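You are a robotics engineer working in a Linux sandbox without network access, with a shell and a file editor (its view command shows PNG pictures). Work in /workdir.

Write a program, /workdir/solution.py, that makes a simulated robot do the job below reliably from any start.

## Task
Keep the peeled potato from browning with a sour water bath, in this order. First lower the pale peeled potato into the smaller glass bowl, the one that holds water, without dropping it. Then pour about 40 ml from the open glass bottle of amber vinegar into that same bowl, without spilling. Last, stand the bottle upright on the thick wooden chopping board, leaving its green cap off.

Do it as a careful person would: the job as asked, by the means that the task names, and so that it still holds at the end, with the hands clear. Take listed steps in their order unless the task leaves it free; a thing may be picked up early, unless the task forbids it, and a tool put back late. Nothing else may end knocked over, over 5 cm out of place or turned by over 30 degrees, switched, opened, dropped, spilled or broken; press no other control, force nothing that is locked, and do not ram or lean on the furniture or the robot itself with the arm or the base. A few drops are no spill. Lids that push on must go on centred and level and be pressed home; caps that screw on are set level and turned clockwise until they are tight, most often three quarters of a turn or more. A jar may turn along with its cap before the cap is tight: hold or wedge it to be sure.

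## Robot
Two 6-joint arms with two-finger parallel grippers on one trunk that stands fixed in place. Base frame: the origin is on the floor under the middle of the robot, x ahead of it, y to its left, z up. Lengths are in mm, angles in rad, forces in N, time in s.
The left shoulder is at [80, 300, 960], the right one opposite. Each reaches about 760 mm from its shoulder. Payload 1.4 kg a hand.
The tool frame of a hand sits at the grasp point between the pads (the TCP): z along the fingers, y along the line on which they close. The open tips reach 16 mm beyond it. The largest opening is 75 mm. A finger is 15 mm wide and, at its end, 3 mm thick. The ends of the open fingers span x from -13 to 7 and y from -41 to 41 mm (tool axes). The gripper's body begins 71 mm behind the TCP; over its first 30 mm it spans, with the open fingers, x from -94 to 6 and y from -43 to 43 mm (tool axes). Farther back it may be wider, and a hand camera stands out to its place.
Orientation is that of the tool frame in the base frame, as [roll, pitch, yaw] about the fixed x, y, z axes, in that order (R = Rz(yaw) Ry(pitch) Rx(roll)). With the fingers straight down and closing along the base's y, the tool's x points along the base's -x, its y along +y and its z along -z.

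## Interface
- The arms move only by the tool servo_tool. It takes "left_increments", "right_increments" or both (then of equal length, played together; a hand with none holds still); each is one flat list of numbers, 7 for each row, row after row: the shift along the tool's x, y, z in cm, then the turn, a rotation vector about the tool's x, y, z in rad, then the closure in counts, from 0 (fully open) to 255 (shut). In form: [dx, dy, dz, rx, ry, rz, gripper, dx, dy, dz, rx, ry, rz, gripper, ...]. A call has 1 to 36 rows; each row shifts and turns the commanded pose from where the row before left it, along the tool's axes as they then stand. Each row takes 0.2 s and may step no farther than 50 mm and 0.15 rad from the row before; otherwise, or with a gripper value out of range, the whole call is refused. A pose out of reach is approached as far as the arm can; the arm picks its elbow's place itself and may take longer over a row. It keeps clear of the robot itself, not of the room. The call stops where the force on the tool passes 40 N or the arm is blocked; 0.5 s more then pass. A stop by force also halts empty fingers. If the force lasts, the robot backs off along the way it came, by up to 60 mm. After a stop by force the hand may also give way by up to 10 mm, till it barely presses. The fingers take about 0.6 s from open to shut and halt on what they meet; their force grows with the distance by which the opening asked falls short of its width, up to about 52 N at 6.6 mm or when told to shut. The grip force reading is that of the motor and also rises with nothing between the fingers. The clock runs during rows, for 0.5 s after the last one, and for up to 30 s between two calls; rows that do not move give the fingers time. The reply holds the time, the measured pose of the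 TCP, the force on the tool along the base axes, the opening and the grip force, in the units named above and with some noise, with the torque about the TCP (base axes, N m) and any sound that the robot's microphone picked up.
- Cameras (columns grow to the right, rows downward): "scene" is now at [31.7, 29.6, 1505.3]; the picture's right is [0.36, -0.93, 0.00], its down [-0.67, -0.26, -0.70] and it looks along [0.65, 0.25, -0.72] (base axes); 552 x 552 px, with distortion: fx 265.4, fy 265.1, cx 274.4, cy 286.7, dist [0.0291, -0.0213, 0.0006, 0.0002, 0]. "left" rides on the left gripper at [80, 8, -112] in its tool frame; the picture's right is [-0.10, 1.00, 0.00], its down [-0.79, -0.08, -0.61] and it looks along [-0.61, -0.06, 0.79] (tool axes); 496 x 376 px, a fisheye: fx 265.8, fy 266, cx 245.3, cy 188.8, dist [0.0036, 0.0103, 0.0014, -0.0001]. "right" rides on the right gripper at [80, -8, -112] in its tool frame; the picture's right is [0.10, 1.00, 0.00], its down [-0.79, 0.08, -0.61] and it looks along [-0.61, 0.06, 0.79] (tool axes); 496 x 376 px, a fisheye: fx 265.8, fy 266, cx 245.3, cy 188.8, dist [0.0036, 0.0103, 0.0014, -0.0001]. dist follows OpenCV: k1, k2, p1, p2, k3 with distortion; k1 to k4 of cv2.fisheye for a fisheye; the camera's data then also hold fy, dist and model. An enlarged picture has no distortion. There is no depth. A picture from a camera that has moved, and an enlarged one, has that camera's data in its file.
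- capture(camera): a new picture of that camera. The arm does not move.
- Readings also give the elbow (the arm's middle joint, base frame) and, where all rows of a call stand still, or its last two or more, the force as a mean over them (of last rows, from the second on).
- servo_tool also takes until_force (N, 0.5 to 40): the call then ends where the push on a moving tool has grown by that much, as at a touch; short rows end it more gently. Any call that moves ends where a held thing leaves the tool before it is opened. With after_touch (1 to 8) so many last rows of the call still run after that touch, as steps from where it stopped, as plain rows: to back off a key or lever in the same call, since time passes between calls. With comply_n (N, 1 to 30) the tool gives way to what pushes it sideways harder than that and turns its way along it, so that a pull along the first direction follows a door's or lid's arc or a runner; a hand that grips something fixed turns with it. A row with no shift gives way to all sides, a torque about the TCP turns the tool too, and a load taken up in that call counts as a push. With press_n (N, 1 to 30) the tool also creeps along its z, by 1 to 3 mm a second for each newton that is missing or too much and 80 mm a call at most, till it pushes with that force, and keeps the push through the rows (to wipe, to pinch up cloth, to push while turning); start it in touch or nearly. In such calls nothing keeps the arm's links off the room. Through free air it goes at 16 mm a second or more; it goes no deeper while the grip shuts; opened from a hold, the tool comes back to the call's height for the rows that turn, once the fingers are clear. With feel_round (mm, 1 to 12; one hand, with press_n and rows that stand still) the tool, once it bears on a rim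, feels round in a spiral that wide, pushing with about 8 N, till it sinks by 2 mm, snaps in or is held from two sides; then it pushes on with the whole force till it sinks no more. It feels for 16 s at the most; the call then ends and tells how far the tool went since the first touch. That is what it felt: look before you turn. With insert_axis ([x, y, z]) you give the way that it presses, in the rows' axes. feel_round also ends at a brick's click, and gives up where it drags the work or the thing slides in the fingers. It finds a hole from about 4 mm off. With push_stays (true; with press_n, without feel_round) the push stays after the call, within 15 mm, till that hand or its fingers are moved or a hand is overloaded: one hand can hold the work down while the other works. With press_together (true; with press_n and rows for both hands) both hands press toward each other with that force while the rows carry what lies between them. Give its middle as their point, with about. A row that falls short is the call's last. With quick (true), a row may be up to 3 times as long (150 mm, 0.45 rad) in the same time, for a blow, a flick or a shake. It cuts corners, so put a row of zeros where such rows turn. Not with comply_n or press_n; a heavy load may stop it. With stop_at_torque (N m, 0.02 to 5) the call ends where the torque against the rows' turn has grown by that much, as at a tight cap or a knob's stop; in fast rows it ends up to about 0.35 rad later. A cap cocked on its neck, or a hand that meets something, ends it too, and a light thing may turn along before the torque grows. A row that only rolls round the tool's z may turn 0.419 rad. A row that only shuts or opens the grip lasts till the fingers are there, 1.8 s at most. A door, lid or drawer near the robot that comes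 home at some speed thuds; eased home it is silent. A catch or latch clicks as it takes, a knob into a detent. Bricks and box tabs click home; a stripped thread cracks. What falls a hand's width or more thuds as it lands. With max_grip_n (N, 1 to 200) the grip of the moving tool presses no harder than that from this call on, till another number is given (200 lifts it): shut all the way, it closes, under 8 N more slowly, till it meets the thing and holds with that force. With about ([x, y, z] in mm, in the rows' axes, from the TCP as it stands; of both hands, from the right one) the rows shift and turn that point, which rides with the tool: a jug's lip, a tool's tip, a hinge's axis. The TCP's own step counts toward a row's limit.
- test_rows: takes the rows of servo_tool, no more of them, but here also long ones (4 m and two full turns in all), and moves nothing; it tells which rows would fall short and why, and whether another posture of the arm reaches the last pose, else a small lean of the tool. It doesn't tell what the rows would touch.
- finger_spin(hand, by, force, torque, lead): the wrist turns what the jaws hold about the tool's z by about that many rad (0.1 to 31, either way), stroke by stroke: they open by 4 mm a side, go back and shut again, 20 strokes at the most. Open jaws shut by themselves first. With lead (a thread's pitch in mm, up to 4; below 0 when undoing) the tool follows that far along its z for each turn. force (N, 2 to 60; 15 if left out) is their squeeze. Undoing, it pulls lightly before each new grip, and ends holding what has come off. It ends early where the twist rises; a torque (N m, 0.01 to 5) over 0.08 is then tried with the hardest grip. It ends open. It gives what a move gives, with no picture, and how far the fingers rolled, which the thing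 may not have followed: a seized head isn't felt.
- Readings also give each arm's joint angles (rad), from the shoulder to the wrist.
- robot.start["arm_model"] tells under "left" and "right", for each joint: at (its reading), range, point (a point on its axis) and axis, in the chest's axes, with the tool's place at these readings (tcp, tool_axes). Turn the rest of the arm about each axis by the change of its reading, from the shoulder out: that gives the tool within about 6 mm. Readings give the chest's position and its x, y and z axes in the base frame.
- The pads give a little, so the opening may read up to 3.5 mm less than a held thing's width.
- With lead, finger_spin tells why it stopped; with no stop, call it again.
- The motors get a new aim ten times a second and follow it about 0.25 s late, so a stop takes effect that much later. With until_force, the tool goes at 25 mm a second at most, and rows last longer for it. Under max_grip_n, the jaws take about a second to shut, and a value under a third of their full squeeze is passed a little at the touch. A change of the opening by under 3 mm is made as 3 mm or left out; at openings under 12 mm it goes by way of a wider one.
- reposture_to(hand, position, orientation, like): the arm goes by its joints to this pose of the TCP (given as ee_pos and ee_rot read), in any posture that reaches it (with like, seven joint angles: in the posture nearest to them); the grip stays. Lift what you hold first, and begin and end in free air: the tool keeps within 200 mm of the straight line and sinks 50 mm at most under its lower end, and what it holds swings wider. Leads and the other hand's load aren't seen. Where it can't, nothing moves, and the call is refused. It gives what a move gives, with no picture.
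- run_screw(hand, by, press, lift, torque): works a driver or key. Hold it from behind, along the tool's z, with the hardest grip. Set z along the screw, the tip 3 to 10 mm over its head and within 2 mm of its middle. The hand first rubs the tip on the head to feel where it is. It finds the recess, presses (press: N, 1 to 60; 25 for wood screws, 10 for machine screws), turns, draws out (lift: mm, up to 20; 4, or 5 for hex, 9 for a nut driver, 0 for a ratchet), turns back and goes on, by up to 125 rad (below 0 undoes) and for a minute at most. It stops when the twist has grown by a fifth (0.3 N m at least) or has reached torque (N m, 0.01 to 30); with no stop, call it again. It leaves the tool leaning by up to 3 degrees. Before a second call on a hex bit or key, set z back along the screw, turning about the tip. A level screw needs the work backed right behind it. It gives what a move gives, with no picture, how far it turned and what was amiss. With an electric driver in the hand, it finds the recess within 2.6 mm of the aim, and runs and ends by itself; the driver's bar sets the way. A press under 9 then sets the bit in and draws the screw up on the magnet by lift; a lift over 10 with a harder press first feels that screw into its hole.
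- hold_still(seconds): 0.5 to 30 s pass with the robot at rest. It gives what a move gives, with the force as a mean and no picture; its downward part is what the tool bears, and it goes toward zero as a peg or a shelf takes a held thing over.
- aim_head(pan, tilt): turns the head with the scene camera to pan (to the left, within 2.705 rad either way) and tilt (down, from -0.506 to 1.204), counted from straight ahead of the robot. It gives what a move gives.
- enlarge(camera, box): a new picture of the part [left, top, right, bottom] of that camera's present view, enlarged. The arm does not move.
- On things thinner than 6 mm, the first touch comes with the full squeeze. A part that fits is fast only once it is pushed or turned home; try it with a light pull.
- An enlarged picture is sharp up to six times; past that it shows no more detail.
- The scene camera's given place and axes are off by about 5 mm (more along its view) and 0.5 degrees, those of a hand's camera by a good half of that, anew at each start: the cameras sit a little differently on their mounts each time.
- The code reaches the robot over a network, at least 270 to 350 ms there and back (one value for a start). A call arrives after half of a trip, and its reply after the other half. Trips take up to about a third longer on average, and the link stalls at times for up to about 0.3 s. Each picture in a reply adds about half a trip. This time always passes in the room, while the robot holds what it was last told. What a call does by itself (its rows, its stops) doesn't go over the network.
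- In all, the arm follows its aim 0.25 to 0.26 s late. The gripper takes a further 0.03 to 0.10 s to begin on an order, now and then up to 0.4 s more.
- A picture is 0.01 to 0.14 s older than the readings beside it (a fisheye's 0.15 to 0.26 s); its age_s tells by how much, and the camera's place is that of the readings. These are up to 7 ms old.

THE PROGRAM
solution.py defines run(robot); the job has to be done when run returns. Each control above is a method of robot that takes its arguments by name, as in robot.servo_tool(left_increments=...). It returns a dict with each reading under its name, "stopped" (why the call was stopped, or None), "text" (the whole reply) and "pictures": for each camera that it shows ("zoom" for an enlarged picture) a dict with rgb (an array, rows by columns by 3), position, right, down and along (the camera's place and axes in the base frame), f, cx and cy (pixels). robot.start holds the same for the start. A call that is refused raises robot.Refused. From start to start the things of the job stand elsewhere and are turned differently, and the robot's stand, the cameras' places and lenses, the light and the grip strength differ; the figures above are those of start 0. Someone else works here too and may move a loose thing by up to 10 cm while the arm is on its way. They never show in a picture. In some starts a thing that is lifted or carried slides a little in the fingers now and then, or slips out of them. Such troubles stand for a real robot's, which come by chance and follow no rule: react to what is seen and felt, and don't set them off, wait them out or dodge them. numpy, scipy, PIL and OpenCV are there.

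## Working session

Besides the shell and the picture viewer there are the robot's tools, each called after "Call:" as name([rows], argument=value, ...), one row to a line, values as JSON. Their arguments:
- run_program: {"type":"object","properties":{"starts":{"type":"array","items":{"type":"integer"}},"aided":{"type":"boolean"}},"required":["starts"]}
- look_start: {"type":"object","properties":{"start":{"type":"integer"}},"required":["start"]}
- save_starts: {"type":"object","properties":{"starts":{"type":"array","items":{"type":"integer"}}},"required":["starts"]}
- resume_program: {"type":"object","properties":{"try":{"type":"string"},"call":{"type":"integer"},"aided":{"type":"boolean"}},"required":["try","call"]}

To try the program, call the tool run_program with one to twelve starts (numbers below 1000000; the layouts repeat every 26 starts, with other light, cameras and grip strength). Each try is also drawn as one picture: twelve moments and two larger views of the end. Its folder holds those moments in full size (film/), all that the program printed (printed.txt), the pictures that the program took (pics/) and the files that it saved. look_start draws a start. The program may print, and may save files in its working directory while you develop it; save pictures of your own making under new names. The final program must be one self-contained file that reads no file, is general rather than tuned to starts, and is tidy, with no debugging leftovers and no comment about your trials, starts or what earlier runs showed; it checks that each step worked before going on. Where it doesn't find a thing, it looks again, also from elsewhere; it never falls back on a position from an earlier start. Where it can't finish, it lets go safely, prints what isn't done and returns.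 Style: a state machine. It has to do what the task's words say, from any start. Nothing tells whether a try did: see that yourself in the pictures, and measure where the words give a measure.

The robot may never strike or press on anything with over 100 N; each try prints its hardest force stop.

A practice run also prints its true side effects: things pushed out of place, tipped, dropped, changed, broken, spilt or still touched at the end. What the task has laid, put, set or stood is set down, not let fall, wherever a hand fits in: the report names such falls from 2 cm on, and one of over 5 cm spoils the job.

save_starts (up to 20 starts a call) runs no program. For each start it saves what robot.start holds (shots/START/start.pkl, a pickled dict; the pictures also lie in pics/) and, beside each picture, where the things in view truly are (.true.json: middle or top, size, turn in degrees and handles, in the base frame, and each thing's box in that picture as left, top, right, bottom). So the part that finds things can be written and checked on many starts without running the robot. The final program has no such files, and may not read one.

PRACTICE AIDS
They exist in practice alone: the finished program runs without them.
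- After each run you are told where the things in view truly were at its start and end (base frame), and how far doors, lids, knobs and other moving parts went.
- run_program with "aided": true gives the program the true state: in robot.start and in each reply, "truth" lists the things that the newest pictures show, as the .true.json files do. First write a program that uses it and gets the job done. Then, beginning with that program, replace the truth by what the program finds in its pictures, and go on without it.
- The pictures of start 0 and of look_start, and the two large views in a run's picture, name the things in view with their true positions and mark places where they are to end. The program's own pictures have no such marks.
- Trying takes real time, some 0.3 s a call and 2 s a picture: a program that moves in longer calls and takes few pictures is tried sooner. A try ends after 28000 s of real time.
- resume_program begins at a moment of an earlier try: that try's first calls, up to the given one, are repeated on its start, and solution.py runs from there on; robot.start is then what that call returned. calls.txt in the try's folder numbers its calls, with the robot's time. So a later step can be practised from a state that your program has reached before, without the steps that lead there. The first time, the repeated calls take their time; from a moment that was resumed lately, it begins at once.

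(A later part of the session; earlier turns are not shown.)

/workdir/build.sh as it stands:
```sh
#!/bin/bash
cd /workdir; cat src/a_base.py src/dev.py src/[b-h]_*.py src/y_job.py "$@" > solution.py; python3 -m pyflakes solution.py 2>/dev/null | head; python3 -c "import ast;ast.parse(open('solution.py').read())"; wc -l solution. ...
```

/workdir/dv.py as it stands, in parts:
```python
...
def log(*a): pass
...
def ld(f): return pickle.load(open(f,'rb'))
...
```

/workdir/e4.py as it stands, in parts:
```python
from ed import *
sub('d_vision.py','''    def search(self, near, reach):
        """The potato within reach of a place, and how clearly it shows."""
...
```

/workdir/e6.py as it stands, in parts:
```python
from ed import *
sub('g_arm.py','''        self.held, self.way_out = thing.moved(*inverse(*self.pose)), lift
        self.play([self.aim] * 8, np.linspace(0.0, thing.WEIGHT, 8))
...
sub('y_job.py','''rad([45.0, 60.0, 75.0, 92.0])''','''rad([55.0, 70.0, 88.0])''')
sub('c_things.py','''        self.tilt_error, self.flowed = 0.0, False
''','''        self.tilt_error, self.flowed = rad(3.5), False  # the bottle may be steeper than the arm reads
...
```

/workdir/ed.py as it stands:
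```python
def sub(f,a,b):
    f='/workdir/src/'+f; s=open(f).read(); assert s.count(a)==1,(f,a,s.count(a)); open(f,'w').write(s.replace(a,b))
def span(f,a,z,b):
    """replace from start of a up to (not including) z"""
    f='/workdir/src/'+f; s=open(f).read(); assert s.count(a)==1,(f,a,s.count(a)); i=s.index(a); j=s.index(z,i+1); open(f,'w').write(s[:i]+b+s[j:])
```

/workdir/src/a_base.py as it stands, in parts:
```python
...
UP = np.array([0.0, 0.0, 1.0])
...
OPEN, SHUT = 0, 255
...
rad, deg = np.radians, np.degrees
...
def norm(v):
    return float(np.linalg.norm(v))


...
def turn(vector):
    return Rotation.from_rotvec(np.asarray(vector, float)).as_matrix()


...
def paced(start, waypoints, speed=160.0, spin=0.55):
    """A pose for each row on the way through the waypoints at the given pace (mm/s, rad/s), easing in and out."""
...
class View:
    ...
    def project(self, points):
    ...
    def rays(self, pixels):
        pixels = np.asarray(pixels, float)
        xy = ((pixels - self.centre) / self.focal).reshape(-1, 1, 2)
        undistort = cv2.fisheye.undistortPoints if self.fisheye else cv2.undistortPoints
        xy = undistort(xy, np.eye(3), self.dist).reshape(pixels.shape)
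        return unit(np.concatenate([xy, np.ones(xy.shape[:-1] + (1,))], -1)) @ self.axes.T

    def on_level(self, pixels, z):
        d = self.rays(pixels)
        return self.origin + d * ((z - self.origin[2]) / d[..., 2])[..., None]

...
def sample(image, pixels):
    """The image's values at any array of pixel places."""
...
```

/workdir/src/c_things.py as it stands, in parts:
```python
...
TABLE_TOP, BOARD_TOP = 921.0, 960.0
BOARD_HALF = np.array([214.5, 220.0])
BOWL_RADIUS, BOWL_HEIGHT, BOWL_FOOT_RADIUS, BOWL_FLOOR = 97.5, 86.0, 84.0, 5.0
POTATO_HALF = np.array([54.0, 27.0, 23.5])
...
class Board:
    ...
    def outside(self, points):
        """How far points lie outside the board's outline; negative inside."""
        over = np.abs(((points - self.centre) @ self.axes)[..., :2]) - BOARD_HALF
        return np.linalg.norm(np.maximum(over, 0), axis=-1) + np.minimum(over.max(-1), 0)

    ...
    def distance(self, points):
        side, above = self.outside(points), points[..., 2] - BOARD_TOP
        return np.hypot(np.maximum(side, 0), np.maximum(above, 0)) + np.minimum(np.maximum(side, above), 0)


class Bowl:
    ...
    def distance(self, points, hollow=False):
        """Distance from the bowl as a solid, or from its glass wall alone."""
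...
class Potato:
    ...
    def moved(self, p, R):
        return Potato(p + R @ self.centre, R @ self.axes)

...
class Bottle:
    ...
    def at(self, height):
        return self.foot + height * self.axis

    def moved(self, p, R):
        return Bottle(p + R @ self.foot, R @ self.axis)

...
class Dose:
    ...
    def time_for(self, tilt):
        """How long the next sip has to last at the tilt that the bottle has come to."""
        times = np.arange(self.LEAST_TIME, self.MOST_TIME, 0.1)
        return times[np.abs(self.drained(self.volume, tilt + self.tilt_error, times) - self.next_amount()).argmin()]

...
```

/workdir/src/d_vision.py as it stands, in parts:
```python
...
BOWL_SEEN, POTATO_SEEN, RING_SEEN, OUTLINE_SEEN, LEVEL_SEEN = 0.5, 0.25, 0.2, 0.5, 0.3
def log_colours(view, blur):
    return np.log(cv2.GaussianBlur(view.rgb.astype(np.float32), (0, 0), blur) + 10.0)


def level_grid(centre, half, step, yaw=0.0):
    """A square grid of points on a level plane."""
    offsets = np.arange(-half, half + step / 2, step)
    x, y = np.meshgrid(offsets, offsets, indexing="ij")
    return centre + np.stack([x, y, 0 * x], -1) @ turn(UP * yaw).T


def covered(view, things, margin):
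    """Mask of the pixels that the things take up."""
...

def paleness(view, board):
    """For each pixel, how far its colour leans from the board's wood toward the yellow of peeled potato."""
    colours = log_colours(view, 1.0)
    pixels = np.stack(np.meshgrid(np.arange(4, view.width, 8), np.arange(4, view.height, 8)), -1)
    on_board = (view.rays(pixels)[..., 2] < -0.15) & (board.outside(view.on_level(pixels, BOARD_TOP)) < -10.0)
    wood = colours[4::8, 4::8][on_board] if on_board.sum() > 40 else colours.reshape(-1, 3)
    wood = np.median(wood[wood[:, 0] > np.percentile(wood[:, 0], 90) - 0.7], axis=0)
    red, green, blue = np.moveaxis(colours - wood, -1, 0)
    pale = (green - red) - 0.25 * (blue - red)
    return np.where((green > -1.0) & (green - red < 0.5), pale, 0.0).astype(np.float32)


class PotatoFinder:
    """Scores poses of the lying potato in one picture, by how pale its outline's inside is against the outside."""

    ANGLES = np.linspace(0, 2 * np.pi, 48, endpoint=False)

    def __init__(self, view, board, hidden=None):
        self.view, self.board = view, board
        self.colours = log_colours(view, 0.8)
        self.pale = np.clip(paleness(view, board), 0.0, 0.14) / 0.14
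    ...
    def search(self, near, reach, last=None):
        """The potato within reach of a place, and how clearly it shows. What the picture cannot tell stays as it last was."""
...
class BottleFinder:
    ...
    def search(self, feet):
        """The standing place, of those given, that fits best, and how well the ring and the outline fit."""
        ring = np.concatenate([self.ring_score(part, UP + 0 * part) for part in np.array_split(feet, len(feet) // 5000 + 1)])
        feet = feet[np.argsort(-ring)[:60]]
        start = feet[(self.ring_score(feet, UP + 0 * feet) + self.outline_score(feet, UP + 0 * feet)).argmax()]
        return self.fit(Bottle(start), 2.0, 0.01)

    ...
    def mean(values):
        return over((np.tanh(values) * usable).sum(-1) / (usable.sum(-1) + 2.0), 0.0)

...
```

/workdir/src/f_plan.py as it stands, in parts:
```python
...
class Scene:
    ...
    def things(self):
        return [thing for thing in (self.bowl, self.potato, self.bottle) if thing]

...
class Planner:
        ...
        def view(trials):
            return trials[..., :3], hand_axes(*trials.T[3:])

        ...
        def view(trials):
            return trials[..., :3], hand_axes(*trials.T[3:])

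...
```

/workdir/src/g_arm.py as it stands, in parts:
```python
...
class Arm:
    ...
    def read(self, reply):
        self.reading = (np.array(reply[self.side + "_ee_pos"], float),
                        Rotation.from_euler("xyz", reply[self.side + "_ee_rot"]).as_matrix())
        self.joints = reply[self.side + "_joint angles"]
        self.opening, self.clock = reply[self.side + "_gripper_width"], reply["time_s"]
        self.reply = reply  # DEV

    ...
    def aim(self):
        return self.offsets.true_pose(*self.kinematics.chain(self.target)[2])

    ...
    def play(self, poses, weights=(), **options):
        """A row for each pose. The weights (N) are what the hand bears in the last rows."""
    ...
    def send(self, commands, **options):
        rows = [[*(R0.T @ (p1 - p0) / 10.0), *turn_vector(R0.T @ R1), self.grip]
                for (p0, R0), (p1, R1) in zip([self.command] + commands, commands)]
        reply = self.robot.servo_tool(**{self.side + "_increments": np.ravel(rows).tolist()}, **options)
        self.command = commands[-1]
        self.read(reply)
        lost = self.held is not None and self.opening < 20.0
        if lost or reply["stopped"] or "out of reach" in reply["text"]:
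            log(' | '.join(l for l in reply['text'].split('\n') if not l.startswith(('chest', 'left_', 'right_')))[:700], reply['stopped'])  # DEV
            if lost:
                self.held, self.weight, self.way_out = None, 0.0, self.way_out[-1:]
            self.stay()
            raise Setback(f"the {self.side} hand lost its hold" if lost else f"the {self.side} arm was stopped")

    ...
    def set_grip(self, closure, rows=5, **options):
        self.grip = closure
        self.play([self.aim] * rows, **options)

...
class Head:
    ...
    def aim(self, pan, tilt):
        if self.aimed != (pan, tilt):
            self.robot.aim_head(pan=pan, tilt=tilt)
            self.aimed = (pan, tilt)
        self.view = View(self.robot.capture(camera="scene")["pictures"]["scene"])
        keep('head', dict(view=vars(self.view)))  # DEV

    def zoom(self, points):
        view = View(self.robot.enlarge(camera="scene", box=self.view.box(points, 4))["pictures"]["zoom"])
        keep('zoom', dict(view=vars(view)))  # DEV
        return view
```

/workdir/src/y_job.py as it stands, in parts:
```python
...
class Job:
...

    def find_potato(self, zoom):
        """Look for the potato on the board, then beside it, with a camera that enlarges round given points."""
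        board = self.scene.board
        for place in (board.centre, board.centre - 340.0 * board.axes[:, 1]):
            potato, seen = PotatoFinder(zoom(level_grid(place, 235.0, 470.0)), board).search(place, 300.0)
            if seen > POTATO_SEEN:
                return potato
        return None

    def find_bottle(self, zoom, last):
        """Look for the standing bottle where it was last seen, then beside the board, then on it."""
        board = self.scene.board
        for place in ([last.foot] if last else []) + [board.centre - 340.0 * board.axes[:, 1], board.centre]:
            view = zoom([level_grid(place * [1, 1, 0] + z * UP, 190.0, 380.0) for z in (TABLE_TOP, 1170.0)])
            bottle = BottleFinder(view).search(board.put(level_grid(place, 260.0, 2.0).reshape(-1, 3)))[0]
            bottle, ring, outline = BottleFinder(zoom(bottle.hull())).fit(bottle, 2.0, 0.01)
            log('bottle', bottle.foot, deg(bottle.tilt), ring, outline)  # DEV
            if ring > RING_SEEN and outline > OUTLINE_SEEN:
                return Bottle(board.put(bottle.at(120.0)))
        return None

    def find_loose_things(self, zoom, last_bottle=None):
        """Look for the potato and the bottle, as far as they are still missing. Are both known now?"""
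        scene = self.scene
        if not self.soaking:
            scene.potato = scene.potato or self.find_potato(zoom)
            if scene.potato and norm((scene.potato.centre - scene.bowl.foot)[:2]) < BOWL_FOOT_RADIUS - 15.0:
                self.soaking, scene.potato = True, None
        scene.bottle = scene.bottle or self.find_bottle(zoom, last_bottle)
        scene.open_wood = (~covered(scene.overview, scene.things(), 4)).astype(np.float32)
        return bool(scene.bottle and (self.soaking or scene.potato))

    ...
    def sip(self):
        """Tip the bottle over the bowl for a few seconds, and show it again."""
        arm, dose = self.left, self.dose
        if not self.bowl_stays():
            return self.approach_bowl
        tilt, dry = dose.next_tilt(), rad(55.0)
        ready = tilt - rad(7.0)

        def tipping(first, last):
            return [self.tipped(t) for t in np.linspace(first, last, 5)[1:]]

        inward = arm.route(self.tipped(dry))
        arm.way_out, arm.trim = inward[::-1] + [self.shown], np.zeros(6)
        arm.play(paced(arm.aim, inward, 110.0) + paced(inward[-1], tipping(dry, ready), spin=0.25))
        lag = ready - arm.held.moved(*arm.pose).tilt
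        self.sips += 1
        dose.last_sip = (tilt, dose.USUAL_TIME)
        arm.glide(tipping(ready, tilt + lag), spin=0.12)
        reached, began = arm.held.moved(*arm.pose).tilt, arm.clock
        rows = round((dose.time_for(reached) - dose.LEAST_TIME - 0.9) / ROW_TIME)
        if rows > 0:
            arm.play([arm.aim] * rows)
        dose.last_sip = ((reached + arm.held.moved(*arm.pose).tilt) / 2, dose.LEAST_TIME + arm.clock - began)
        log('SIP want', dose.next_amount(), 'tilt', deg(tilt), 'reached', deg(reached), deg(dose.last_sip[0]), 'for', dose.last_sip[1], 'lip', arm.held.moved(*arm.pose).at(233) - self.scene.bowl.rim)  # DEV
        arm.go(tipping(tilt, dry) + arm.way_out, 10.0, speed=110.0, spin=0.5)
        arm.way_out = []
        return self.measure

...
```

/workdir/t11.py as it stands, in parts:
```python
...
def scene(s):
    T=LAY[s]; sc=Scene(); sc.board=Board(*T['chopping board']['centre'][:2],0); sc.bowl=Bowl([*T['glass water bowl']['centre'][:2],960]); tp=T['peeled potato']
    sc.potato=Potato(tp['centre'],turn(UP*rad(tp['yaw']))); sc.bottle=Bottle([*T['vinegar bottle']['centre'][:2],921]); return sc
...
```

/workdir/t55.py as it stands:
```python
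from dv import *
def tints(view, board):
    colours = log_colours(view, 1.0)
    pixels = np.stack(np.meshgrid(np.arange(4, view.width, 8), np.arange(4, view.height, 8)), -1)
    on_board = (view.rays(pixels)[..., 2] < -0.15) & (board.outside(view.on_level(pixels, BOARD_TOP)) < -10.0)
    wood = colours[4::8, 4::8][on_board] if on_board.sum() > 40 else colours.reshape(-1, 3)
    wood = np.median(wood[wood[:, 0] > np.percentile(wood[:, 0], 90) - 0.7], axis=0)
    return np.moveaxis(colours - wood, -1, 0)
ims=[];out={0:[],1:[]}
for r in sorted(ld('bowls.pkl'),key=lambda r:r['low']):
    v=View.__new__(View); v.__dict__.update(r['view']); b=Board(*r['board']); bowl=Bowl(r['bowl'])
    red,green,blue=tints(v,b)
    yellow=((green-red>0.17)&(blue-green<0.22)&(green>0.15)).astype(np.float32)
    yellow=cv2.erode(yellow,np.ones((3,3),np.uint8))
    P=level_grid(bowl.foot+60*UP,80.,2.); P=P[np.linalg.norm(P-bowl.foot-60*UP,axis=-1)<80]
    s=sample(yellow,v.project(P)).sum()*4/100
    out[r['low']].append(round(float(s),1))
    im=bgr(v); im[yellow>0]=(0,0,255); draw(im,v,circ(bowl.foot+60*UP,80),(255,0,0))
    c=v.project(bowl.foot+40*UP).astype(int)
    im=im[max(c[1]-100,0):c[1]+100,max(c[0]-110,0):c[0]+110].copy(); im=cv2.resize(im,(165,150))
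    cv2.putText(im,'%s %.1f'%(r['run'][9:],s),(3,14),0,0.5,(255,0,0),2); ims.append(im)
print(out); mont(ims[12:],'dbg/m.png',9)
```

```bash
cd /workdir && cat > e8.py <<'E'
from ed import *
span('d_vision.py','def paleness(view, board):','class PotatoFinder:','''def tints(view, board):
    """The picture's red, green and blue against those of the board's wood, and where it has the white of a mirrored light."""
    colours = log_colours(view, 1.0)
    pixels = np.stack(np.meshgrid(np.arange(4, view.width, 8), np.arange(4, view.height, 8)), -1)
    on_board = (view.rays(pixels)[..., 2] < -0.15) & (board.outside(view.on_level(pixels, BOARD_TOP)) < -10.0)
    wood = colours[4::8, 4::8][on_board] if on_board.sum() > 40 else colours.reshape(-1, 3)
    wood = np.median(wood[wood[:, 0] > np.percentile(wood[:, 0], 90) - 0.7], axis=0)
    red, green, blue = np.moveaxis(colours - wood, -1, 0)
    return red, green, blue, blue - green > 0.23


def paleness(view, board):
    """For each pixel, how far its colour leans from the board's wood toward the yellow of peeled potato."""
    red, green, blue, glare = tints(view, board)
    pale = (green - red) - 0.25 * (blue - red)
    return np.where((green > -1.0) & (green - red < 0.5) & ~glare, pale, 0.0).astype(np.float32)


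def potato_shows_in(bowl, view, board):
    """Whether the potato's yellow shows through the water's surface."""
    red, green, _, glare = tints(view, board)
    yellow = ndimage.binary_erosion((green - red > 0.17) & (green > 0.15) & ~glare, np.ones((3, 3)))
    middle = bowl.foot + WATER_LEVEL * UP
    surface = level_grid(middle, 80.0, 2.0)
    share = sample(yellow.astype(np.float32), view.project(surface[np.linalg.norm(surface - middle, axis=-1) < 80.0])).mean()
    log('yellow', share)  # DEV
    return bool(share > 0.015)


''')
sub('c_things.py','BOWL_RADIUS, BOWL_HEIGHT, BOWL_FOOT_RADIUS, BOWL_FLOOR = 97.5, 86.0, 84.0, 5.0','BOWL_RADIUS, BOWL_HEIGHT, BOWL_FOOT_RADIUS, BOWL_FLOOR, WATER_LEVEL = 97.5, 86.0, 84.0, 5.0, 60.0')
span('y_job.py','    def find_potato(self, zoom):','    def find_bottle(','''    def find_potato(self, zoom):
        """Look for the potato on the board, then beside it, with a camera that enlarges round given points."""
        board, bowl = self.scene.board, self.scene.bowl
        for place in (board.centre, board.centre - 340.0 * board.axes[:, 1]):
            potato, seen = PotatoFinder(zoom(level_grid(place, 235.0, 470.0)), board).search(place, 300.0)
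            if seen > POTATO_SEEN and bowl.distance(potato.centre) > 8.0:
                return potato
        return None

''')
span('y_job.py','''        if not self.soaking:
            scene.potato = scene.potato or''','        scene.bottle = scene.bottle or','''        if not (self.soaking or scene.potato):
            self.soaking = potato_shows_in(scene.bowl, zoom(level_grid(scene.board.centre, 235.0, 470.0)), scene.board)
            scene.potato = None if self.soaking else self.find_potato(zoom)
''')
span('y_job.py','        reached, began = arm.held','        log(\'SIP want','''        began, tilts = arm.clock, [arm.held.moved(*arm.pose).tilt]
        while dose.time_for(tilts[-1]) > dose.LEAST_TIME + arm.clock - began + 0.7:
            arm.play([arm.aim] * 2)
            tilts.append(arm.held.moved(*arm.pose).tilt)
        dose.last_sip = (np.mean(tilts), dose.LEAST_TIME + arm.clock - began)
''')
sub('y_job.py',"'reached', deg(reached), deg(dose.last_sip[0]), 'for', dose.last_sip[1], 'lip', arm.held.moved(*arm.pose).at(233) - self.scene.bowl.rim)","'reached', deg(tilts[0]), deg(dose.last_sip[0]), 'for', dose.last_sip[1], 'lip', arm.held.moved(*arm.pose).at(233) - self.scene.bowl.rim, np.round(deg(tilts), 2).tolist())")
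E
python3 e8.py && ./build.sh && cat > t56.py <<'E'
from dv import *
import re
Ls=ld('layouts.pkl'); print(type(Ls), (Ls[0] if isinstance(Ls,(list,dict)) else None))
for run in sorted(glob.glob('runs/029_*')+glob.glob('runs/031_*')+glob.glob('runs/03[67]_*')):
    L=open(run+'/log.txt').read(); s=int(run.split('start')[1])
    f=lambda pat:[np.array(m.split(),float)[:2].round().astype(int).tolist() for m in re.findall(pat,L,re.M)]
    print(s,s%26,'potato',f(r'^potato \[([^\]]*)\]')[:3],'bottle',f(r'^bottle \[([^\]]*)\]'),'bowl',np.ptp(f(r'^bowl \[([^\]]*)\]'),axis=0), 'slid',max([0]+[round(norm(np.array(m.split(),float)),1) for m in re.findall(r'slid \[([^\]]*)\]',L)]))
E
python3 t56.py
```

```text
1830 solution.py
<class 'list'> {'peeled potato': {'name': 'peeled potato', 'centre': [513.0, 108.0, 983.0], 'size': [108.0, 54.0, 47.0], 'yaw': 173.0, 'tilt': 3, 'foot_top_z': [957.0, 1009.0]}, 'glass water bowl': {'name': 'glass water bowl', 'centre': [540.0, 268.0, 1003.0], 'size': [195.0, 195.0, 86.0], 'yaw': 90.0, 'tilt': 0, 'foot_top_z': [960.0, 1046.0], 'box': [174, 253, 296, 316]}, 'vinegar bottle': {'name': 'vinegar bottle', 'centre': [475.0, -62.0, 1038.0], 'size': [66.0, 66.0, 233.0], 'yaw': 127.0, 'tilt': 0, 'foot_top_z': [921.0, 1155.0], 'box': [-63, 215, 91, 424]}, 'chopping board': {'name': 'chopping board', 'centre': [540.0, 278.0, 940.0], 'size': [440.0, 429.0, 40.0], 'yaw': 90.0, 'tilt': 0, 'foot_top_z': [920.0, 960.0], 'box': [31, 124, 449, 265]}, 'saucepan lid': {'name': 'saucepan lid', 'centre': [442.0, -602.0, 1035.0], 'size': [180.0, 180.0, 58.0], 'yaw': -70.0, 'tilt': 0, 'foot_top_z': [1006.0, 1065.0], 'handles': [[442.0, -602.0, 1058.0]]}, 'saucepan': {'name': 'saucepan', 'centre': [470.0, -680.0, 969.0], 'size': [344.0, 178.0, 97.0], 'yaw': -70.0, 'tilt':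 0, 'foot_top_z': [920.0, 1017.0], 'handles': [[507.0, -783.0, 1005.0]]}, 'potato': {'name': 'potato', 'centre': [525.0, 657.0, 997.0], 'size': [90.0, 66.0, 58.0], 'yaw': 33.0, 'tilt': 5, 'foot_top_z': [965.0, 1029.0], 'box': [475, 272, 502, 293]}}
29 3 potato [[536, 98], [532, 98], [530, 99]] bottle [[691, -73], [691, -73], [691, -73], [378, -67], [389, -155], [382, -148], [387, -68], [386, -155], [389, -156]] bowl [152 120] slid 0.1
30 4 potato [[530, 58], [531, 58], [531, 58]] bottle [[736, -90], [737, -90], [414, -129], [424, -132], [419, -134], [380, 189], [426, -129], [446, 369]] bowl [  4 116] slid 0.8
35 9 potato [[551, 47], [552, 46], [551, 48]] bottle [[730, -56], [730, -56], [427, -123], [430, -109], [429, -116], [427, -115], [430, -111], [427, -111]] bowl [ 12 123] slid 0
38 12 potato [[557, 100], [555, 101], [554, 104]] bottle [[582, -170], [583, -170], [583, -170], [429, -96], [432, -94], [433, -101], [436, -103], [439, -102]] bowl [  8 123] slid 0.1
45 19 potato [[619, 74], [619, 74], [619, 74]] bottle [[614, -111], [610, -110], [420, -125], [464, 363]] bowl [ 10 111] slid 1.1
47 21 potato [[416, 115], [415, 116], [415, 115]] bottle [[606, -90], [606, -89], [423, -115], [430, -121], [423, -126], [412, -125], [420, -131], [443, 361]] bowl [ 10 122] slid 0.9
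42 16 potato [[599, 111], [599, 111], [599, 111]] bottle [[594, -52], [594, -52], [473, -62], [477, -66], [473, -72], [466, -67], [471, -69]] bowl [4 2] slid 1.6
44 18 potato [[542, 104], [544, 102], [543, 103]] bottle [[570, 4], [571, 0], [406, 416]] bowl [1 4] slid 0.6
55 3 potato [[531, 98], [530, 96], [528, 99]] bottle [[679, -71], [677, -70], [678, -71], [378, -72], [414, 412]] bowl [2 3] slid 0.6
61 9 potato [[544, 50], [545, 50], [543, 50]] bottle [[722, -49], [722, -49], [423, -136], [402, -116], [455, 365]] bowl [3 2] slid 0.8
64 12 potato [[558, 100], [556, 102], [555, 97]] bottle [[587, -173], [588, -173], [586, -172], [468, 421]] bowl [3 3] slid 1.7
73 21 potato [[393, 121], [392, 120], [393, 121]] bottle [[570, -74], [570, -74], [398, -114], [381, -140], [377, -131], [396, -120], [392, -121]] bowl [6 5] slid 0.6
105 1 potato [[525, -28], [527, -28], [525, -29]] bottle [[650, -164], [650, -164], [444, -159], [466, 303]] bowl [1 4] slid 1.3
109 5 potato [[598, 48], [598, 48], [598, 48]] bottle [[483, -99], [484, -100], [463, 367]] bowl [1 3] slid 0.9
110 6 potato [[559, 74], [563, 73], [558, 73]] bottle [[490, -88], [489, -88], [454, 369]] bowl [3 2] slid 0.8
112 8 potato [[602, 102], [602, 102], [602, 102]] bottle [[552, -107], [550, -106], [553, -108], [459, 415]] bowl [2 2] slid 0.6
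115 11 potato [[608, -4], [608, -5], [608, -4]] bottle [[653, -105], [652, -105], [419, -148], [458, 308]] bowl [2 2] slid 1.1
117 13 potato [[419, 111], [418, 111], [419, 111]] bottle [[578, -130], [577, -130], [455, 355]] bowl [2 2] slid 0.7
130 0 potato [[516, 122], [519, 122], [517, 122]] bottle [[485, -49], [485, -49], [412, 428]] bowl [1 2] slid 0.7
132 2 potato [[580, 57], [580, 57], [580, 56]] bottle [[538, -150], [538, -151], [445, 357]] bowl [1 2] slid 1.0
134 4 potato [[520, 55], [520, 55], [520, 56]] bottle [[724, -92], [724, -92], [418, -142], [438, 360]] bowl [1 3] slid 0.8
137 7 potato [[440, 134], [438, 135], [438, 135]] bottle [[663, -97], [663, -98], [425, -125], [465, 352]] bowl [2 1] slid 1.3
144 14 potato [[550, 50], [551, 51], [549, 51]] bottle [[520, -104], [521, -104], [474, 377]] bowl [2 4] slid 0.8
145 15 potato [[523, 52], [526, 52], [525, 52]] bottle [[709, -31], [705, -31], [421, -128], [450, 374]] bowl [2 1] slid 0.4
147 17 potato [[514, 99], [514, 99], [515, 99]] bottle [[689, -28], [694, -28], [694, -28], [693, -28], [692, -28], [361, -61], [391, 420]] bowl [3 1] slid 1.2
150 20 potato [[437, 119], [438, 119], [437, 119]] bottle [[568, -133], [558, -132], [456, 376]] bowl [3 2] slid 1.1
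152 22 potato [[503, 50], [503, 51], [503, 52]] bottle [[507, -118], [506, -118], [406, 379]] bowl [1 2] slid 1.2
153 23 potato [[456, 76], [457, 76], [457, 76]] bottle [[589, -16], [589, -16], [388, 402]] bowl [2 1] slid 1.0
154 24 potato [[430, 120], [432, 120], [432, 122]] bottle [[484, -59], [485, -59], [456, 420]] bowl [3 2] slid 0.7
155 25 potato [[542, 100], [544, 101], [543, 101]] bottle [[425, -44], [432, -45], [408, 412]] bowl [2 1] slid 0.9
```

```bash
cd /workdir && cat src/x6.py; cat > e9.py <<'E'
from ed import *
sub('g_arm.py','lost = self.held is not None and self.opening < 20.0','lost = self.held is not None and self.opening < self.held.WIDTHS[0] - 8.0')
E
python3 e9.py; cat > src/x8.py <<'E'


class Troubled(Job):
    seen = set()
    def once(self, name):
        new = name not in self.seen
        self.seen.add(name)
        if new: log('FAKE', name)
        return new
    def find_loose_things(self, zoom, last_bottle=None):
        if zoom == self.head.zoom and 'hand' not in self.seen:
            self.scene.open_wood = (~covered(self.scene.overview, self.scene.things(), 4)).astype(np.float32)
            return False
        return super().find_loose_things(zoom, last_bottle)
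    def search_by_hand(self):
        self.once('hand')
        return super().search_by_hand()
    def lift_potato(self, arm):
        if self.once('potato'):
            p = self.scene.potato
            self.scene.potato = Potato(p.centre + [-35.0, -25.0, 0.0], turn(UP * 0.3) @ p.axes)
        super().lift_potato(arm)
        if self.once('slip'):
            arm.play(paced(arm.aim, [(arm.aim[0] - 70 * UP, arm.aim[1])], 60.0))
            held, arm.held = arm.held, None
            arm.set_grip(OPEN)
            arm.play(paced(arm.aim, [(arm.aim[0] + 70 * UP, arm.aim[1])], 60.0))
            arm.held, arm.grip = held, SHUT
    def lower_potato(self):
        if 'slip' in self.seen and self.left.opening < 70 and self.once('bowl'):
            self.scene.bowl = Bowl(self.scene.bowl.foot + [-40.0, -45.0, 0.0])
        return super().lower_potato()
    def lift_bottle(self, arm):
        if self.once('bottle' + arm.side):
            self.scene.bottle = Bottle(self.scene.bottle.foot + [-30.0, -55.0 if arm.side == 'right' else 40.0, 0.0])
        super().lift_bottle(arm)
    def measure(self):
        if self.sips == 2 and self.once('bowl2'):
            self.scene.bowl = Bowl(self.scene.bowl.foot + [45.0, -40.0, 0.0])
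        return super().measure()


def run(robot):
    Troubled(robot).run()
E
./build.sh src/x8.py
```

```text
def run(robot):
    box=[172,52,292,143]
    def shot(tag):
        v=View(robot.enlarge(camera='right',box=box)['pictures']['zoom']); keep('z',dict(view=vars(v),t=tag))
    def rows(steps):
        r=robot.servo_tool(left_increments=[x for s in steps for x in (*s,255)]); log(r['stopped'],r['time_s'],r['left_ee_pos'],np.round(r['left_ee_rot'],3).tolist())
    shot('start')
    rows([(0.2,0,0,0,0,0)]*3+[(-0.2,0,0,0,0,0)]*3); shot('shift 6mm')
    rows([(0,0,0,0,0.02,0)]*5); shot('+0.1')
    rows([(0,0,0,0,-0.02,0)]*5); shot('0')
    rows([(0,0,0,0,-0.02,0)]*5); shot('-0.1')
    rows([(0,0,0,0,0.02,0)]*5); shot('0')
    rows([(0,0,0,0,0.02,0)]*14); shot('+0.28')
    rows([(0,0,0,0,-0.02,0)]*14); shot('0')
    rows([(0,0,0,0,-0.02,0)]*14); shot('-0.28')
    rows([(0,0,0,0,0.02,0)]*14); shot('0')
    rows([(0,0,0,0,0.06,0)]*5+[(0,0,0,0,-0.06,0)]*5); shot('quick')
    rows([(0,0,0,0,-0.06,0)]*5+[(0,0,0,0,0.06,0)]*5); shot('quick')
1874 solution.py
```

Call:
run_program(starts=[147,7,2], aided=true)

```text
start 147: the program ran to its end; ended at 458 s after 226 calls; force stops 0; side effects: none; picture: runs/038_start147/film.png
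truly, at the start (base frame, mm): peeled potato middle [522.0, 93.0, 983.0], turned -150.0 degrees; glass water bowl middle [540.0, 268.0, 1003.0], turned 90.0 degrees; vinegar bottle middle [697.0, -38.0, 1038.0], turned 73.0 degrees; chopping board middle [540.0, 278.0, 940.0], turned 90.0 degrees; saucepan lid middle [442.0, -602.0, 1035.0], turned -70.0 degrees; saucepan middle [470.0, -680.0, 969.0], turned -70.0 degrees; potato middle [552.0, 605.0, 1008.0], turned -175.0 degrees; potato middle [525.0, 657.0, 997.0], turned 33.0 degrees
truly, at the end (base frame, mm): glass water bowl middle [540.0, 268.0, 1003.0], turned 90.0 degrees; vinegar bottle middle [402.0, 416.0, 1076.0], turned 159.0 degrees; chopping board middle [540.0, 278.0, 940.0], turned 90.0 degrees; saucepan lid middle [442.0, -602.0, 1035.0], turned -70.0 degrees; saucepan middle [470.0, -680.0, 969.0], turned -70.0 degrees; potato middle [552.0, 605.0, 1008.0], turned -175.0 degrees; potato middle [525.0, 657.0, 997.0], turned 33.0 degrees; potato middle [527.0, 720.0, 976.0], turned 84.0 degrees; potato middle [625.0, 616.0, 992.0], turned 46.0 degrees; large glass bowl middle [592.0, 684.0, 979.0], turned 90.0 degrees; woven placemat middle [559.0, 714.0, 921.0], its own corners [[799.0, 519.0, 921.0], [799.0, 909.0, 921.0], [319.0, 909.0, 921.0], [319.0, 519.0, 921.0]], 100% lying open; potato middle [603.0, 706.0, 1003.0], turned -178.0 degrees; potato middle [572.0, 773.0, 1022.0], turned -175.0 degrees; potato middle [598.0, 756.0, 976.0], turned -172.0 degrees; potato middle [639.0, 689.0, 954.0], turned 95.0 degrees
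Setback: the bottle was not found
Setback: the potato is not where it was
Setback: the left hand lost its hold
Setback: the bottle is not where it was
Setback: the bottle is not where it was
Done (44 ml poured).

start 7: the program ran to its end; ended at 847 s after 554 calls; force stops 0; side effects: vinegar tipped; spilled 54 ml or g; spilled 175 ml, which were soaked up; vinegar was dropped, not set down; something was spilt; picture: runs/038_start7/film.png
truly, at the start (base frame, mm): peeled potato middle [434.0, 141.0, 983.0], turned -84.0 degrees; glass water bowl middle [590.0, 218.0, 1003.0], turned 90.0 degrees; vinegar bottle middle [652.0, -89.0, 1038.0], turned -59.0 degrees; chopping board middle [590.0, 228.0, 940.0], turned 90.0 degrees; woven placemat middle [609.0, -202.0, 921.0], its own corners [[849.0, -398.0, 921.0], [849.0, -8.0, 921.0], [369.0, -9.0, 921.0], [370.0, -395.0, 921.0]], 100% lying open; lid middle [649.0, -180.0, 929.0], turned 90.0 degrees; potato middle [575.0, 607.0, 997.0], turned 33.0 degrees; potato middle [602.0, 555.0, 1008.0], turned -175.0 degrees; potato middle [577.0, 670.0, 976.0], turned 84.0 degrees; saucepan lid middle [492.0, -652.0, 1035.0], turned -70.0 degrees; saucepan middle [520.0, -730.0, 969.0], turned -70.0 degrees; woven placemat middle [609.0, 664.0, 921.0], its own corners [[849.0, 469.0, 921.0], [849.0, 859.0, 921.0], [369.0, 859.0, 921.0], [369.0, 469.0, 921.0]], 100% lying open; large glass bowl middle [642.0, 634.0, 979.0], turned 90.0 degrees
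truly, at the end (base frame, mm): glass water bowl middle [590.0, 218.0, 1003.0], turned 90.0 degrees; vinegar bottle middle [484.0, -177.0, 954.0], turned -142.0 degrees; chopping board middle [590.0, 228.0, 940.0], turned 90.0 degrees; saucepan lid middle [492.0, -652.0, 1035.0], turned -70.0 degrees; saucepan middle [520.0, -730.0, 969.0], turned -70.0 degrees; potato middle [575.0, 607.0, 997.0], turned 33.0 degrees; potato middle [602.0, 555.0, 1008.0], turned -175.0 degrees; potato middle [577.0, 670.0, 976.0], turned 84.0 degrees; woven placemat middle [609.0, 664.0, 921.0], its own corners [[849.0, 469.0, 921.0], [849.0, 859.0, 921.0], [369.0, 859.0, 921.0], [369.0, 469.0, 921.0]], 100% lying open; large glass bowl middle [642.0, 634.0, 979.0], turned 90.0 degrees; potato middle [675.0, 566.0, 992.0], turned 46.0 degrees; potato middle [653.0, 656.0, 1003.0], turned -178.0 degrees; potato middle [622.0, 723.0, 1022.0], turned -175.0 degrees; potato middle [648.0, 706.0, 976.0], turned -172.0 degrees
Setback: the potato is not where it was
Setback: the left hand lost its hold
Setback: the bottle is not where it was
Setback: the left hand lost its hold
Setback: the bottle was not found
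Setback: the bottle was not found
Setback: the bottle was not found
Setback: the bottle was not found
Setback: the bottle was not found
Setback: the bottle was not found
Setback: the bottle was not found
Setback: the bottle was not found
Not done: pouring the vinegar; standing the bottle on the board (0 ml poured).

start 2: the program ran to its end; ended at 507 s after 245 calls; force stops 0; side effects: none; picture: runs/038_start2/film.png
truly, at the start (base frame, mm): peeled potato middle [572.0, 62.0, 983.0], turned 0.0 degrees; glass water bowl middle [590.0, 218.0, 1003.0], turned 90.0 degrees; vinegar bottle middle [526.0, -140.0, 1038.0], turned -116.0 degrees; chopping board middle [590.0, 228.0, 940.0], turned 90.0 degrees; woven placemat middle [609.0, -202.0, 921.0], its own corners [[849.0, -398.0, 921.0], [849.0, -7.0, 921.0], [369.0, -8.0, 921.0], [372.0, -396.0, 921.0]], 100% lying open; lid middle [650.0, -180.0, 929.0], turned 90.0 degrees; potato middle [575.0, 607.0, 997.0], turned 33.0 degrees; potato middle [602.0, 555.0, 1008.0], turned -175.0 degrees; potato middle [577.0, 670.0, 976.0], turned 84.0 degrees; saucepan lid middle [492.0, -652.0, 1035.0], turned -70.0 degrees; saucepan middle [520.0, -730.0, 969.0], turned -70.0 degrees; woven placemat middle [609.0, 664.0, 921.0], its own corners [[849.0, 469.0, 921.0], [849.0, 859.0, 921.0], [369.0, 859.0, 921.0], [369.0, 469.0, 921.0]], 100% lying open; large glass bowl middle [642.0, 634.0, 979.0], turned 90.0 degrees
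truly, at the end (base frame, mm): glass water bowl middle [590.0, 218.0, 1003.0], turned 90.0 degrees; vinegar bottle middle [445.0, 365.0, 1076.0], turned -74.0 degrees; chopping board middle [591.0, 228.0, 940.0], turned 90.0 degrees; saucepan lid middle [492.0, -652.0, 1035.0], turned -70.0 degrees; saucepan middle [520.0, -730.0, 969.0], turned -70.0 degrees; potato middle [575.0, 607.0, 997.0], turned 33.0 degrees; potato middle [602.0, 555.0, 1008.0], turned -175.0 degrees; potato middle [577.0, 670.0, 976.0], turned 84.0 degrees; woven placemat middle [609.0, 664.0, 921.0], its own corners [[849.0, 469.0, 921.0], [849.0, 859.0, 921.0], [369.0, 859.0, 921.0], [369.0, 469.0, 921.0]], 100% lying open; large glass bowl middle [642.0, 634.0, 979.0], turned 90.0 degrees; potato middle [675.0, 566.0, 992.0], turned 46.0 degrees; potato middle [653.0, 656.0, 1003.0], turned -178.0 degrees; potato middle [622.0, 723.0, 1022.0], turned -175.0 degrees
Setback: the bottle was not found
Setback: the potato is not where it was
Setback: the left hand lost its hold
Setback: the bowl is not to be seen
Setback: the bottle is not where it was
Done (41 ml poured).
```

```bash
cd /workdir && grep -vE '^(route|plan|find board|board|mount)' runs/038_start7/log.txt | awk '/STATE relay_bottle|STATE pick_bottle/{f=1} f' | head -90 | cut -c1-230
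```

```text
STATE relay_bottle
FAKE bottleright
  move r 22 [ 363.9    3.4 1157.4] err [ 1.   0.5 -1.1] [-0.2  0.2 -0. ] w 74.9 t 192.4 lead 2 0.01
locate 93 91 0.159 [-1.9  0.9  0.3] [-0.1  0.  -0.1]
  move r 13 [ 494.7 -184.9 1042.9] err [ 0.1 -0.4 -1.1] [-0.   0.2 -0.2] w 74.9 t 196.9 lead 4 0.01
sight [  6.8 -17.3   6. ] [-1.   2.2] 0.0 0.373
SETBACK the bottle is not where it was
STATE recover
STATE clear_hands
  move r 19 [ 264.8 -479.3 1058.9] err [-0.2  0.7 -1.1] [ 0.2  0.1 -0.1] w 74.9 t 202.6 lead 3 0.02
STATE survey
bowl [590.3 215.5] 0.907 0.147
bottle [657.1 -97.2 921.3] 0.621 0.909 0.712
STATE choose_step
STATE relay_bottle
  move r 21 [ 354.6    7.1 1156.9] err [-0.2  1.3 -1.1] [-0.1  0.2  0.2] w 74.9 t 213.6 lead 1 0.01
locate 91 91 0.168 [ 0.2 -1.   0.9] [-0.1  0.1 -0.1]
  move r 12 [ 528.8 -141.8 1042. ] err [ 0.  -1.7 -2. ] [-0.3  0.2 -0.1] w 74.9 t 218.1 lead 5 0.02
sight [2.6 4.8 7.4] [ 0.4 -0.1] 0.465 0.697
  move r 8 [ 604.3 -112.6 1007.1] err [-1.4 -2.5 -1.9] [-0.2  0.3 -0.6] w 74.9 t 221.8 lead 4 0.01
  move r 2 [ 606.  -109.7 1009.3] err [0.2 0.4 0.3] [ 0.1  0.  -0.1] w 74.9 t 223.0 lead 3 0.01
sight [-0.4  0.1 -2.1] [ 0.1 -0.1] 0.0 0.647
  move r 8 [ 662.   -89.9 1010.8] err [-0.   0.2  1.8] [ 0.1 -0.1  0. ] w 74.9 t 226.4 lead 5 0.01
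  move r 7 [ 662.2  -90.3 1011.1] err [ 0.2 -0.2  2.1] [ 0.1 -0.2 -0. ] w 62.3 t 229.3 lead 6 0.01
grip 62.3 59.1
  move r 24 [ 544.8 -130.9 1124. ] err [ 0.8  0.5 -1.7] [-0.   0.3 -0. ] w 62.3 t 235.1 lead 49 0.17
  move r 9 [ 425.2 -112.3 1062.7] err [-0.5  0.2 -3.4] [-0.   0.2 -0.1] w 62.3 t 238.4 lead 52 0.18
  move r 26 [ 425.7 -111.3 1007.8] err [ 0.   1.1 -0.2] [ 0.3 -0.2  0.4] w 62.3 t 244.5 lead 23 0.08
borne at -3.236
  move r 4 [ 426.  -111.  1008.8] err [0.3 1.4 1. ] [ 0.4 -0.4  0.3] w 62.3 t 246.2 lead 6 0.02
  move r 5 [ 426.  -110.5 1009. ] err [0.3 1.9 1.2] [ 0.4 -0.5  0.5] w 74.9 t 248.6 lead 7 0.02
  move r 12 [ 332.3 -160.9 1055.1] err [-0.  -0.5 -1. ] [ 0.4 -0.1  0.2] w 74.9 t 252.3 lead 5 0.01
  move r 15 [ 264.6 -480.6 1059.1] err [-0.4 -0.6 -0.9] [-0.1 -0.   0.1] w 74.9 t 256.4 lead 1 0.01
STATE survey
bowl [590.3 215.9] 0.907 0.147
bottle [ 424.5 -120.9  919.1] 0.913 0.851 0.599
STATE choose_step
STATE pick_bottle
FAKE bottleleft
  move l 11 [ 398.8  261.5 1126.9] err [-1.2  0.5 -1.8] [ 0.   0.4 -0. ] w 74.5 t 264.1 lead 3 0.00
locate 101 95 0.137 [-1.  -1.6  0.7] [-0.3 -0.5 -0.1]
  move l 13 [ 303.7   23.4 1045.3] err [-0.2  1.1  1.3] [-0.2  0.2 -0.1] w 74.5 t 268.6 lead 2 0.01
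sight [ 6.3 -8.5 -5.9] [-0.7 -0.2] 0.24 0.529
  move l 9 [ 360.3  -46.  1005.2] err [-2.3  1.3 -3.8] [ 0.5  0.7 -0.3] w 74.5 t 272.4 lead 6 0.02
  move l 2 [ 362.6  -47.6 1009.2] err [-0.1 -0.2  0.2] [-0.  -0.1 -0.2] w 74.5 t 273.6 lead 4 0.01
sight [ 3.7  3.3 -1.2] [0.3 0.1] 0.0 0.515
  move l 9 [ 406.4  -88.8 1009.6] err [0.6 0.3 0.6] [-0.3 -0.4  0.2] w 74.5 t 277.3 lead 3 0.01
  move l 7 [ 404.9  -90.1 1009.5] err [-1.  -1.   0.5] [-0.3 -0.3 -0.6] w 59.5 t 280.2 lead 4 0.01
grip 59.5 58.8
time_s: 283.8 | left joints allow a turn about the tool's z of: [1.92, -2.094] | head pan, tilt: [0.302, 0.799] | stopped in row 14 (left hand): the held thing left the tool; the commanded pose is now the measured one stopped in r
SETBACK the left hand lost its hold
STATE recover
STATE clear_hands
  move l 5 [ 396.1  -77.3 1134. ] err [-0.3 -0.4  0.2] [-0.  0.  0.] w 74.9 t 287.0 lead 1 0.00
  move l 11 [ 343.8  -18.2 1127.5] err [ 0.8 -0.2 -1.4] [ 0.  -0.   0.1] w 74.9 t 290.1 lead 1 0.01
  move l 20 [ 264.3  479.9 1059.5] err [-0.7 -0.1 -0.5] [ 0.2 -0.  -0.4] w 74.9 t 295.2 lead 4 0.02
STATE survey
bowl [590.3 215.5] 0.907 0.147
bottle [ 374.3 -129.   922.1] 0.931 0.213 0.412
bottle [393.6 402.7 958.5] 0.195 0.008 0.397
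bowl [588.4 218.1] 0.88 0.147
bottle [ 371.3 -129.7  921.1] 1.101 0.226 0.414
bottle [396.9 394.1 959.7] 0.614 0.009 0.374
bowl [587.2 216.8] 0.865 0.146
bottle [ 381.8 -132.5  921.2] 0.782 0.25 0.405
bottle [446.  448.6 920.8] 1.34 0.015 0.393
bowl [590.8 217.1] 0.921 0.153
bottle [ 370.6 -126.9  921.4] 0.319 0.193 0.44
bottle [387.6 396.4 959.6] 0.13 0.016 0.385
bowl [590.7 216.7] 0.891 0.149
bottle [ 374.5 -129.1  920.5] 0.363 0.197 0.409
bottle [399.1 397.9 958.6] 0.977 0.004 0.357
STATE search_by_hand
  move l 13 [ 409.   205.9 1113.2] err [-0.4  1.6 -1.5] [0.2 0.4 0.1] w 74.9 t 334.3 lead 4 0.01
locate 124 112 0.159 [-0.9  0.6 -2.4] [ 0.4  0.2 -0. ]
  move l 8 [ 310.1  270.5 1139.7] err [-1.2  0.9  0.8] [ 0.1 -0.2 -0. ] w 74.9 t 337.7 lead 1 0.01
bottle [ 847.4 -217.   921.1] 0.676 0.091 0.24
bottle [375.9 230.4 960.4] 0.318 0.043 0.305
  move l 13 [ 264.7  479.8 1059.4] err [-0.3 -0.2 -0.6] [-0.  -0.4 -0. ] w 74.9 t 345.1 lead 2 0.02
  move r 22 [ 367.3    2.8 1157.1] err [-0.3  1.2 -2.9] [-0.4 -0.5  0.1] w 74.9 t 350.6 lead 1 0.01
locate 91 91 0.148 [-0.9  0.1  3. ] [ 0.3 -0.1  0. ]
  move r 13 [ 262.3 -287.9 1118.6] err [-0.3  1.   0.3] [-0.6 -1.   0.2] w 74.9 t 355.1 lead 1 0.01
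bottle [418.1  31.3 961.8] 0.614 0.002 0.403
bottle [340.4 474.9 922.1] 1.231 0.033 0.382
  move r 15 [ 265.4 -479.4 1059.1] err [ 0.4  0.6 -0.9] [-0.4 -0.4  0.2] w 74.9 t 362.7 lead 2 0.02
SETBACK the bottle was not found
STATE recover
STATE clear_hands
STATE survey
bowl [591.6 216. ] 0.904 0.147
```

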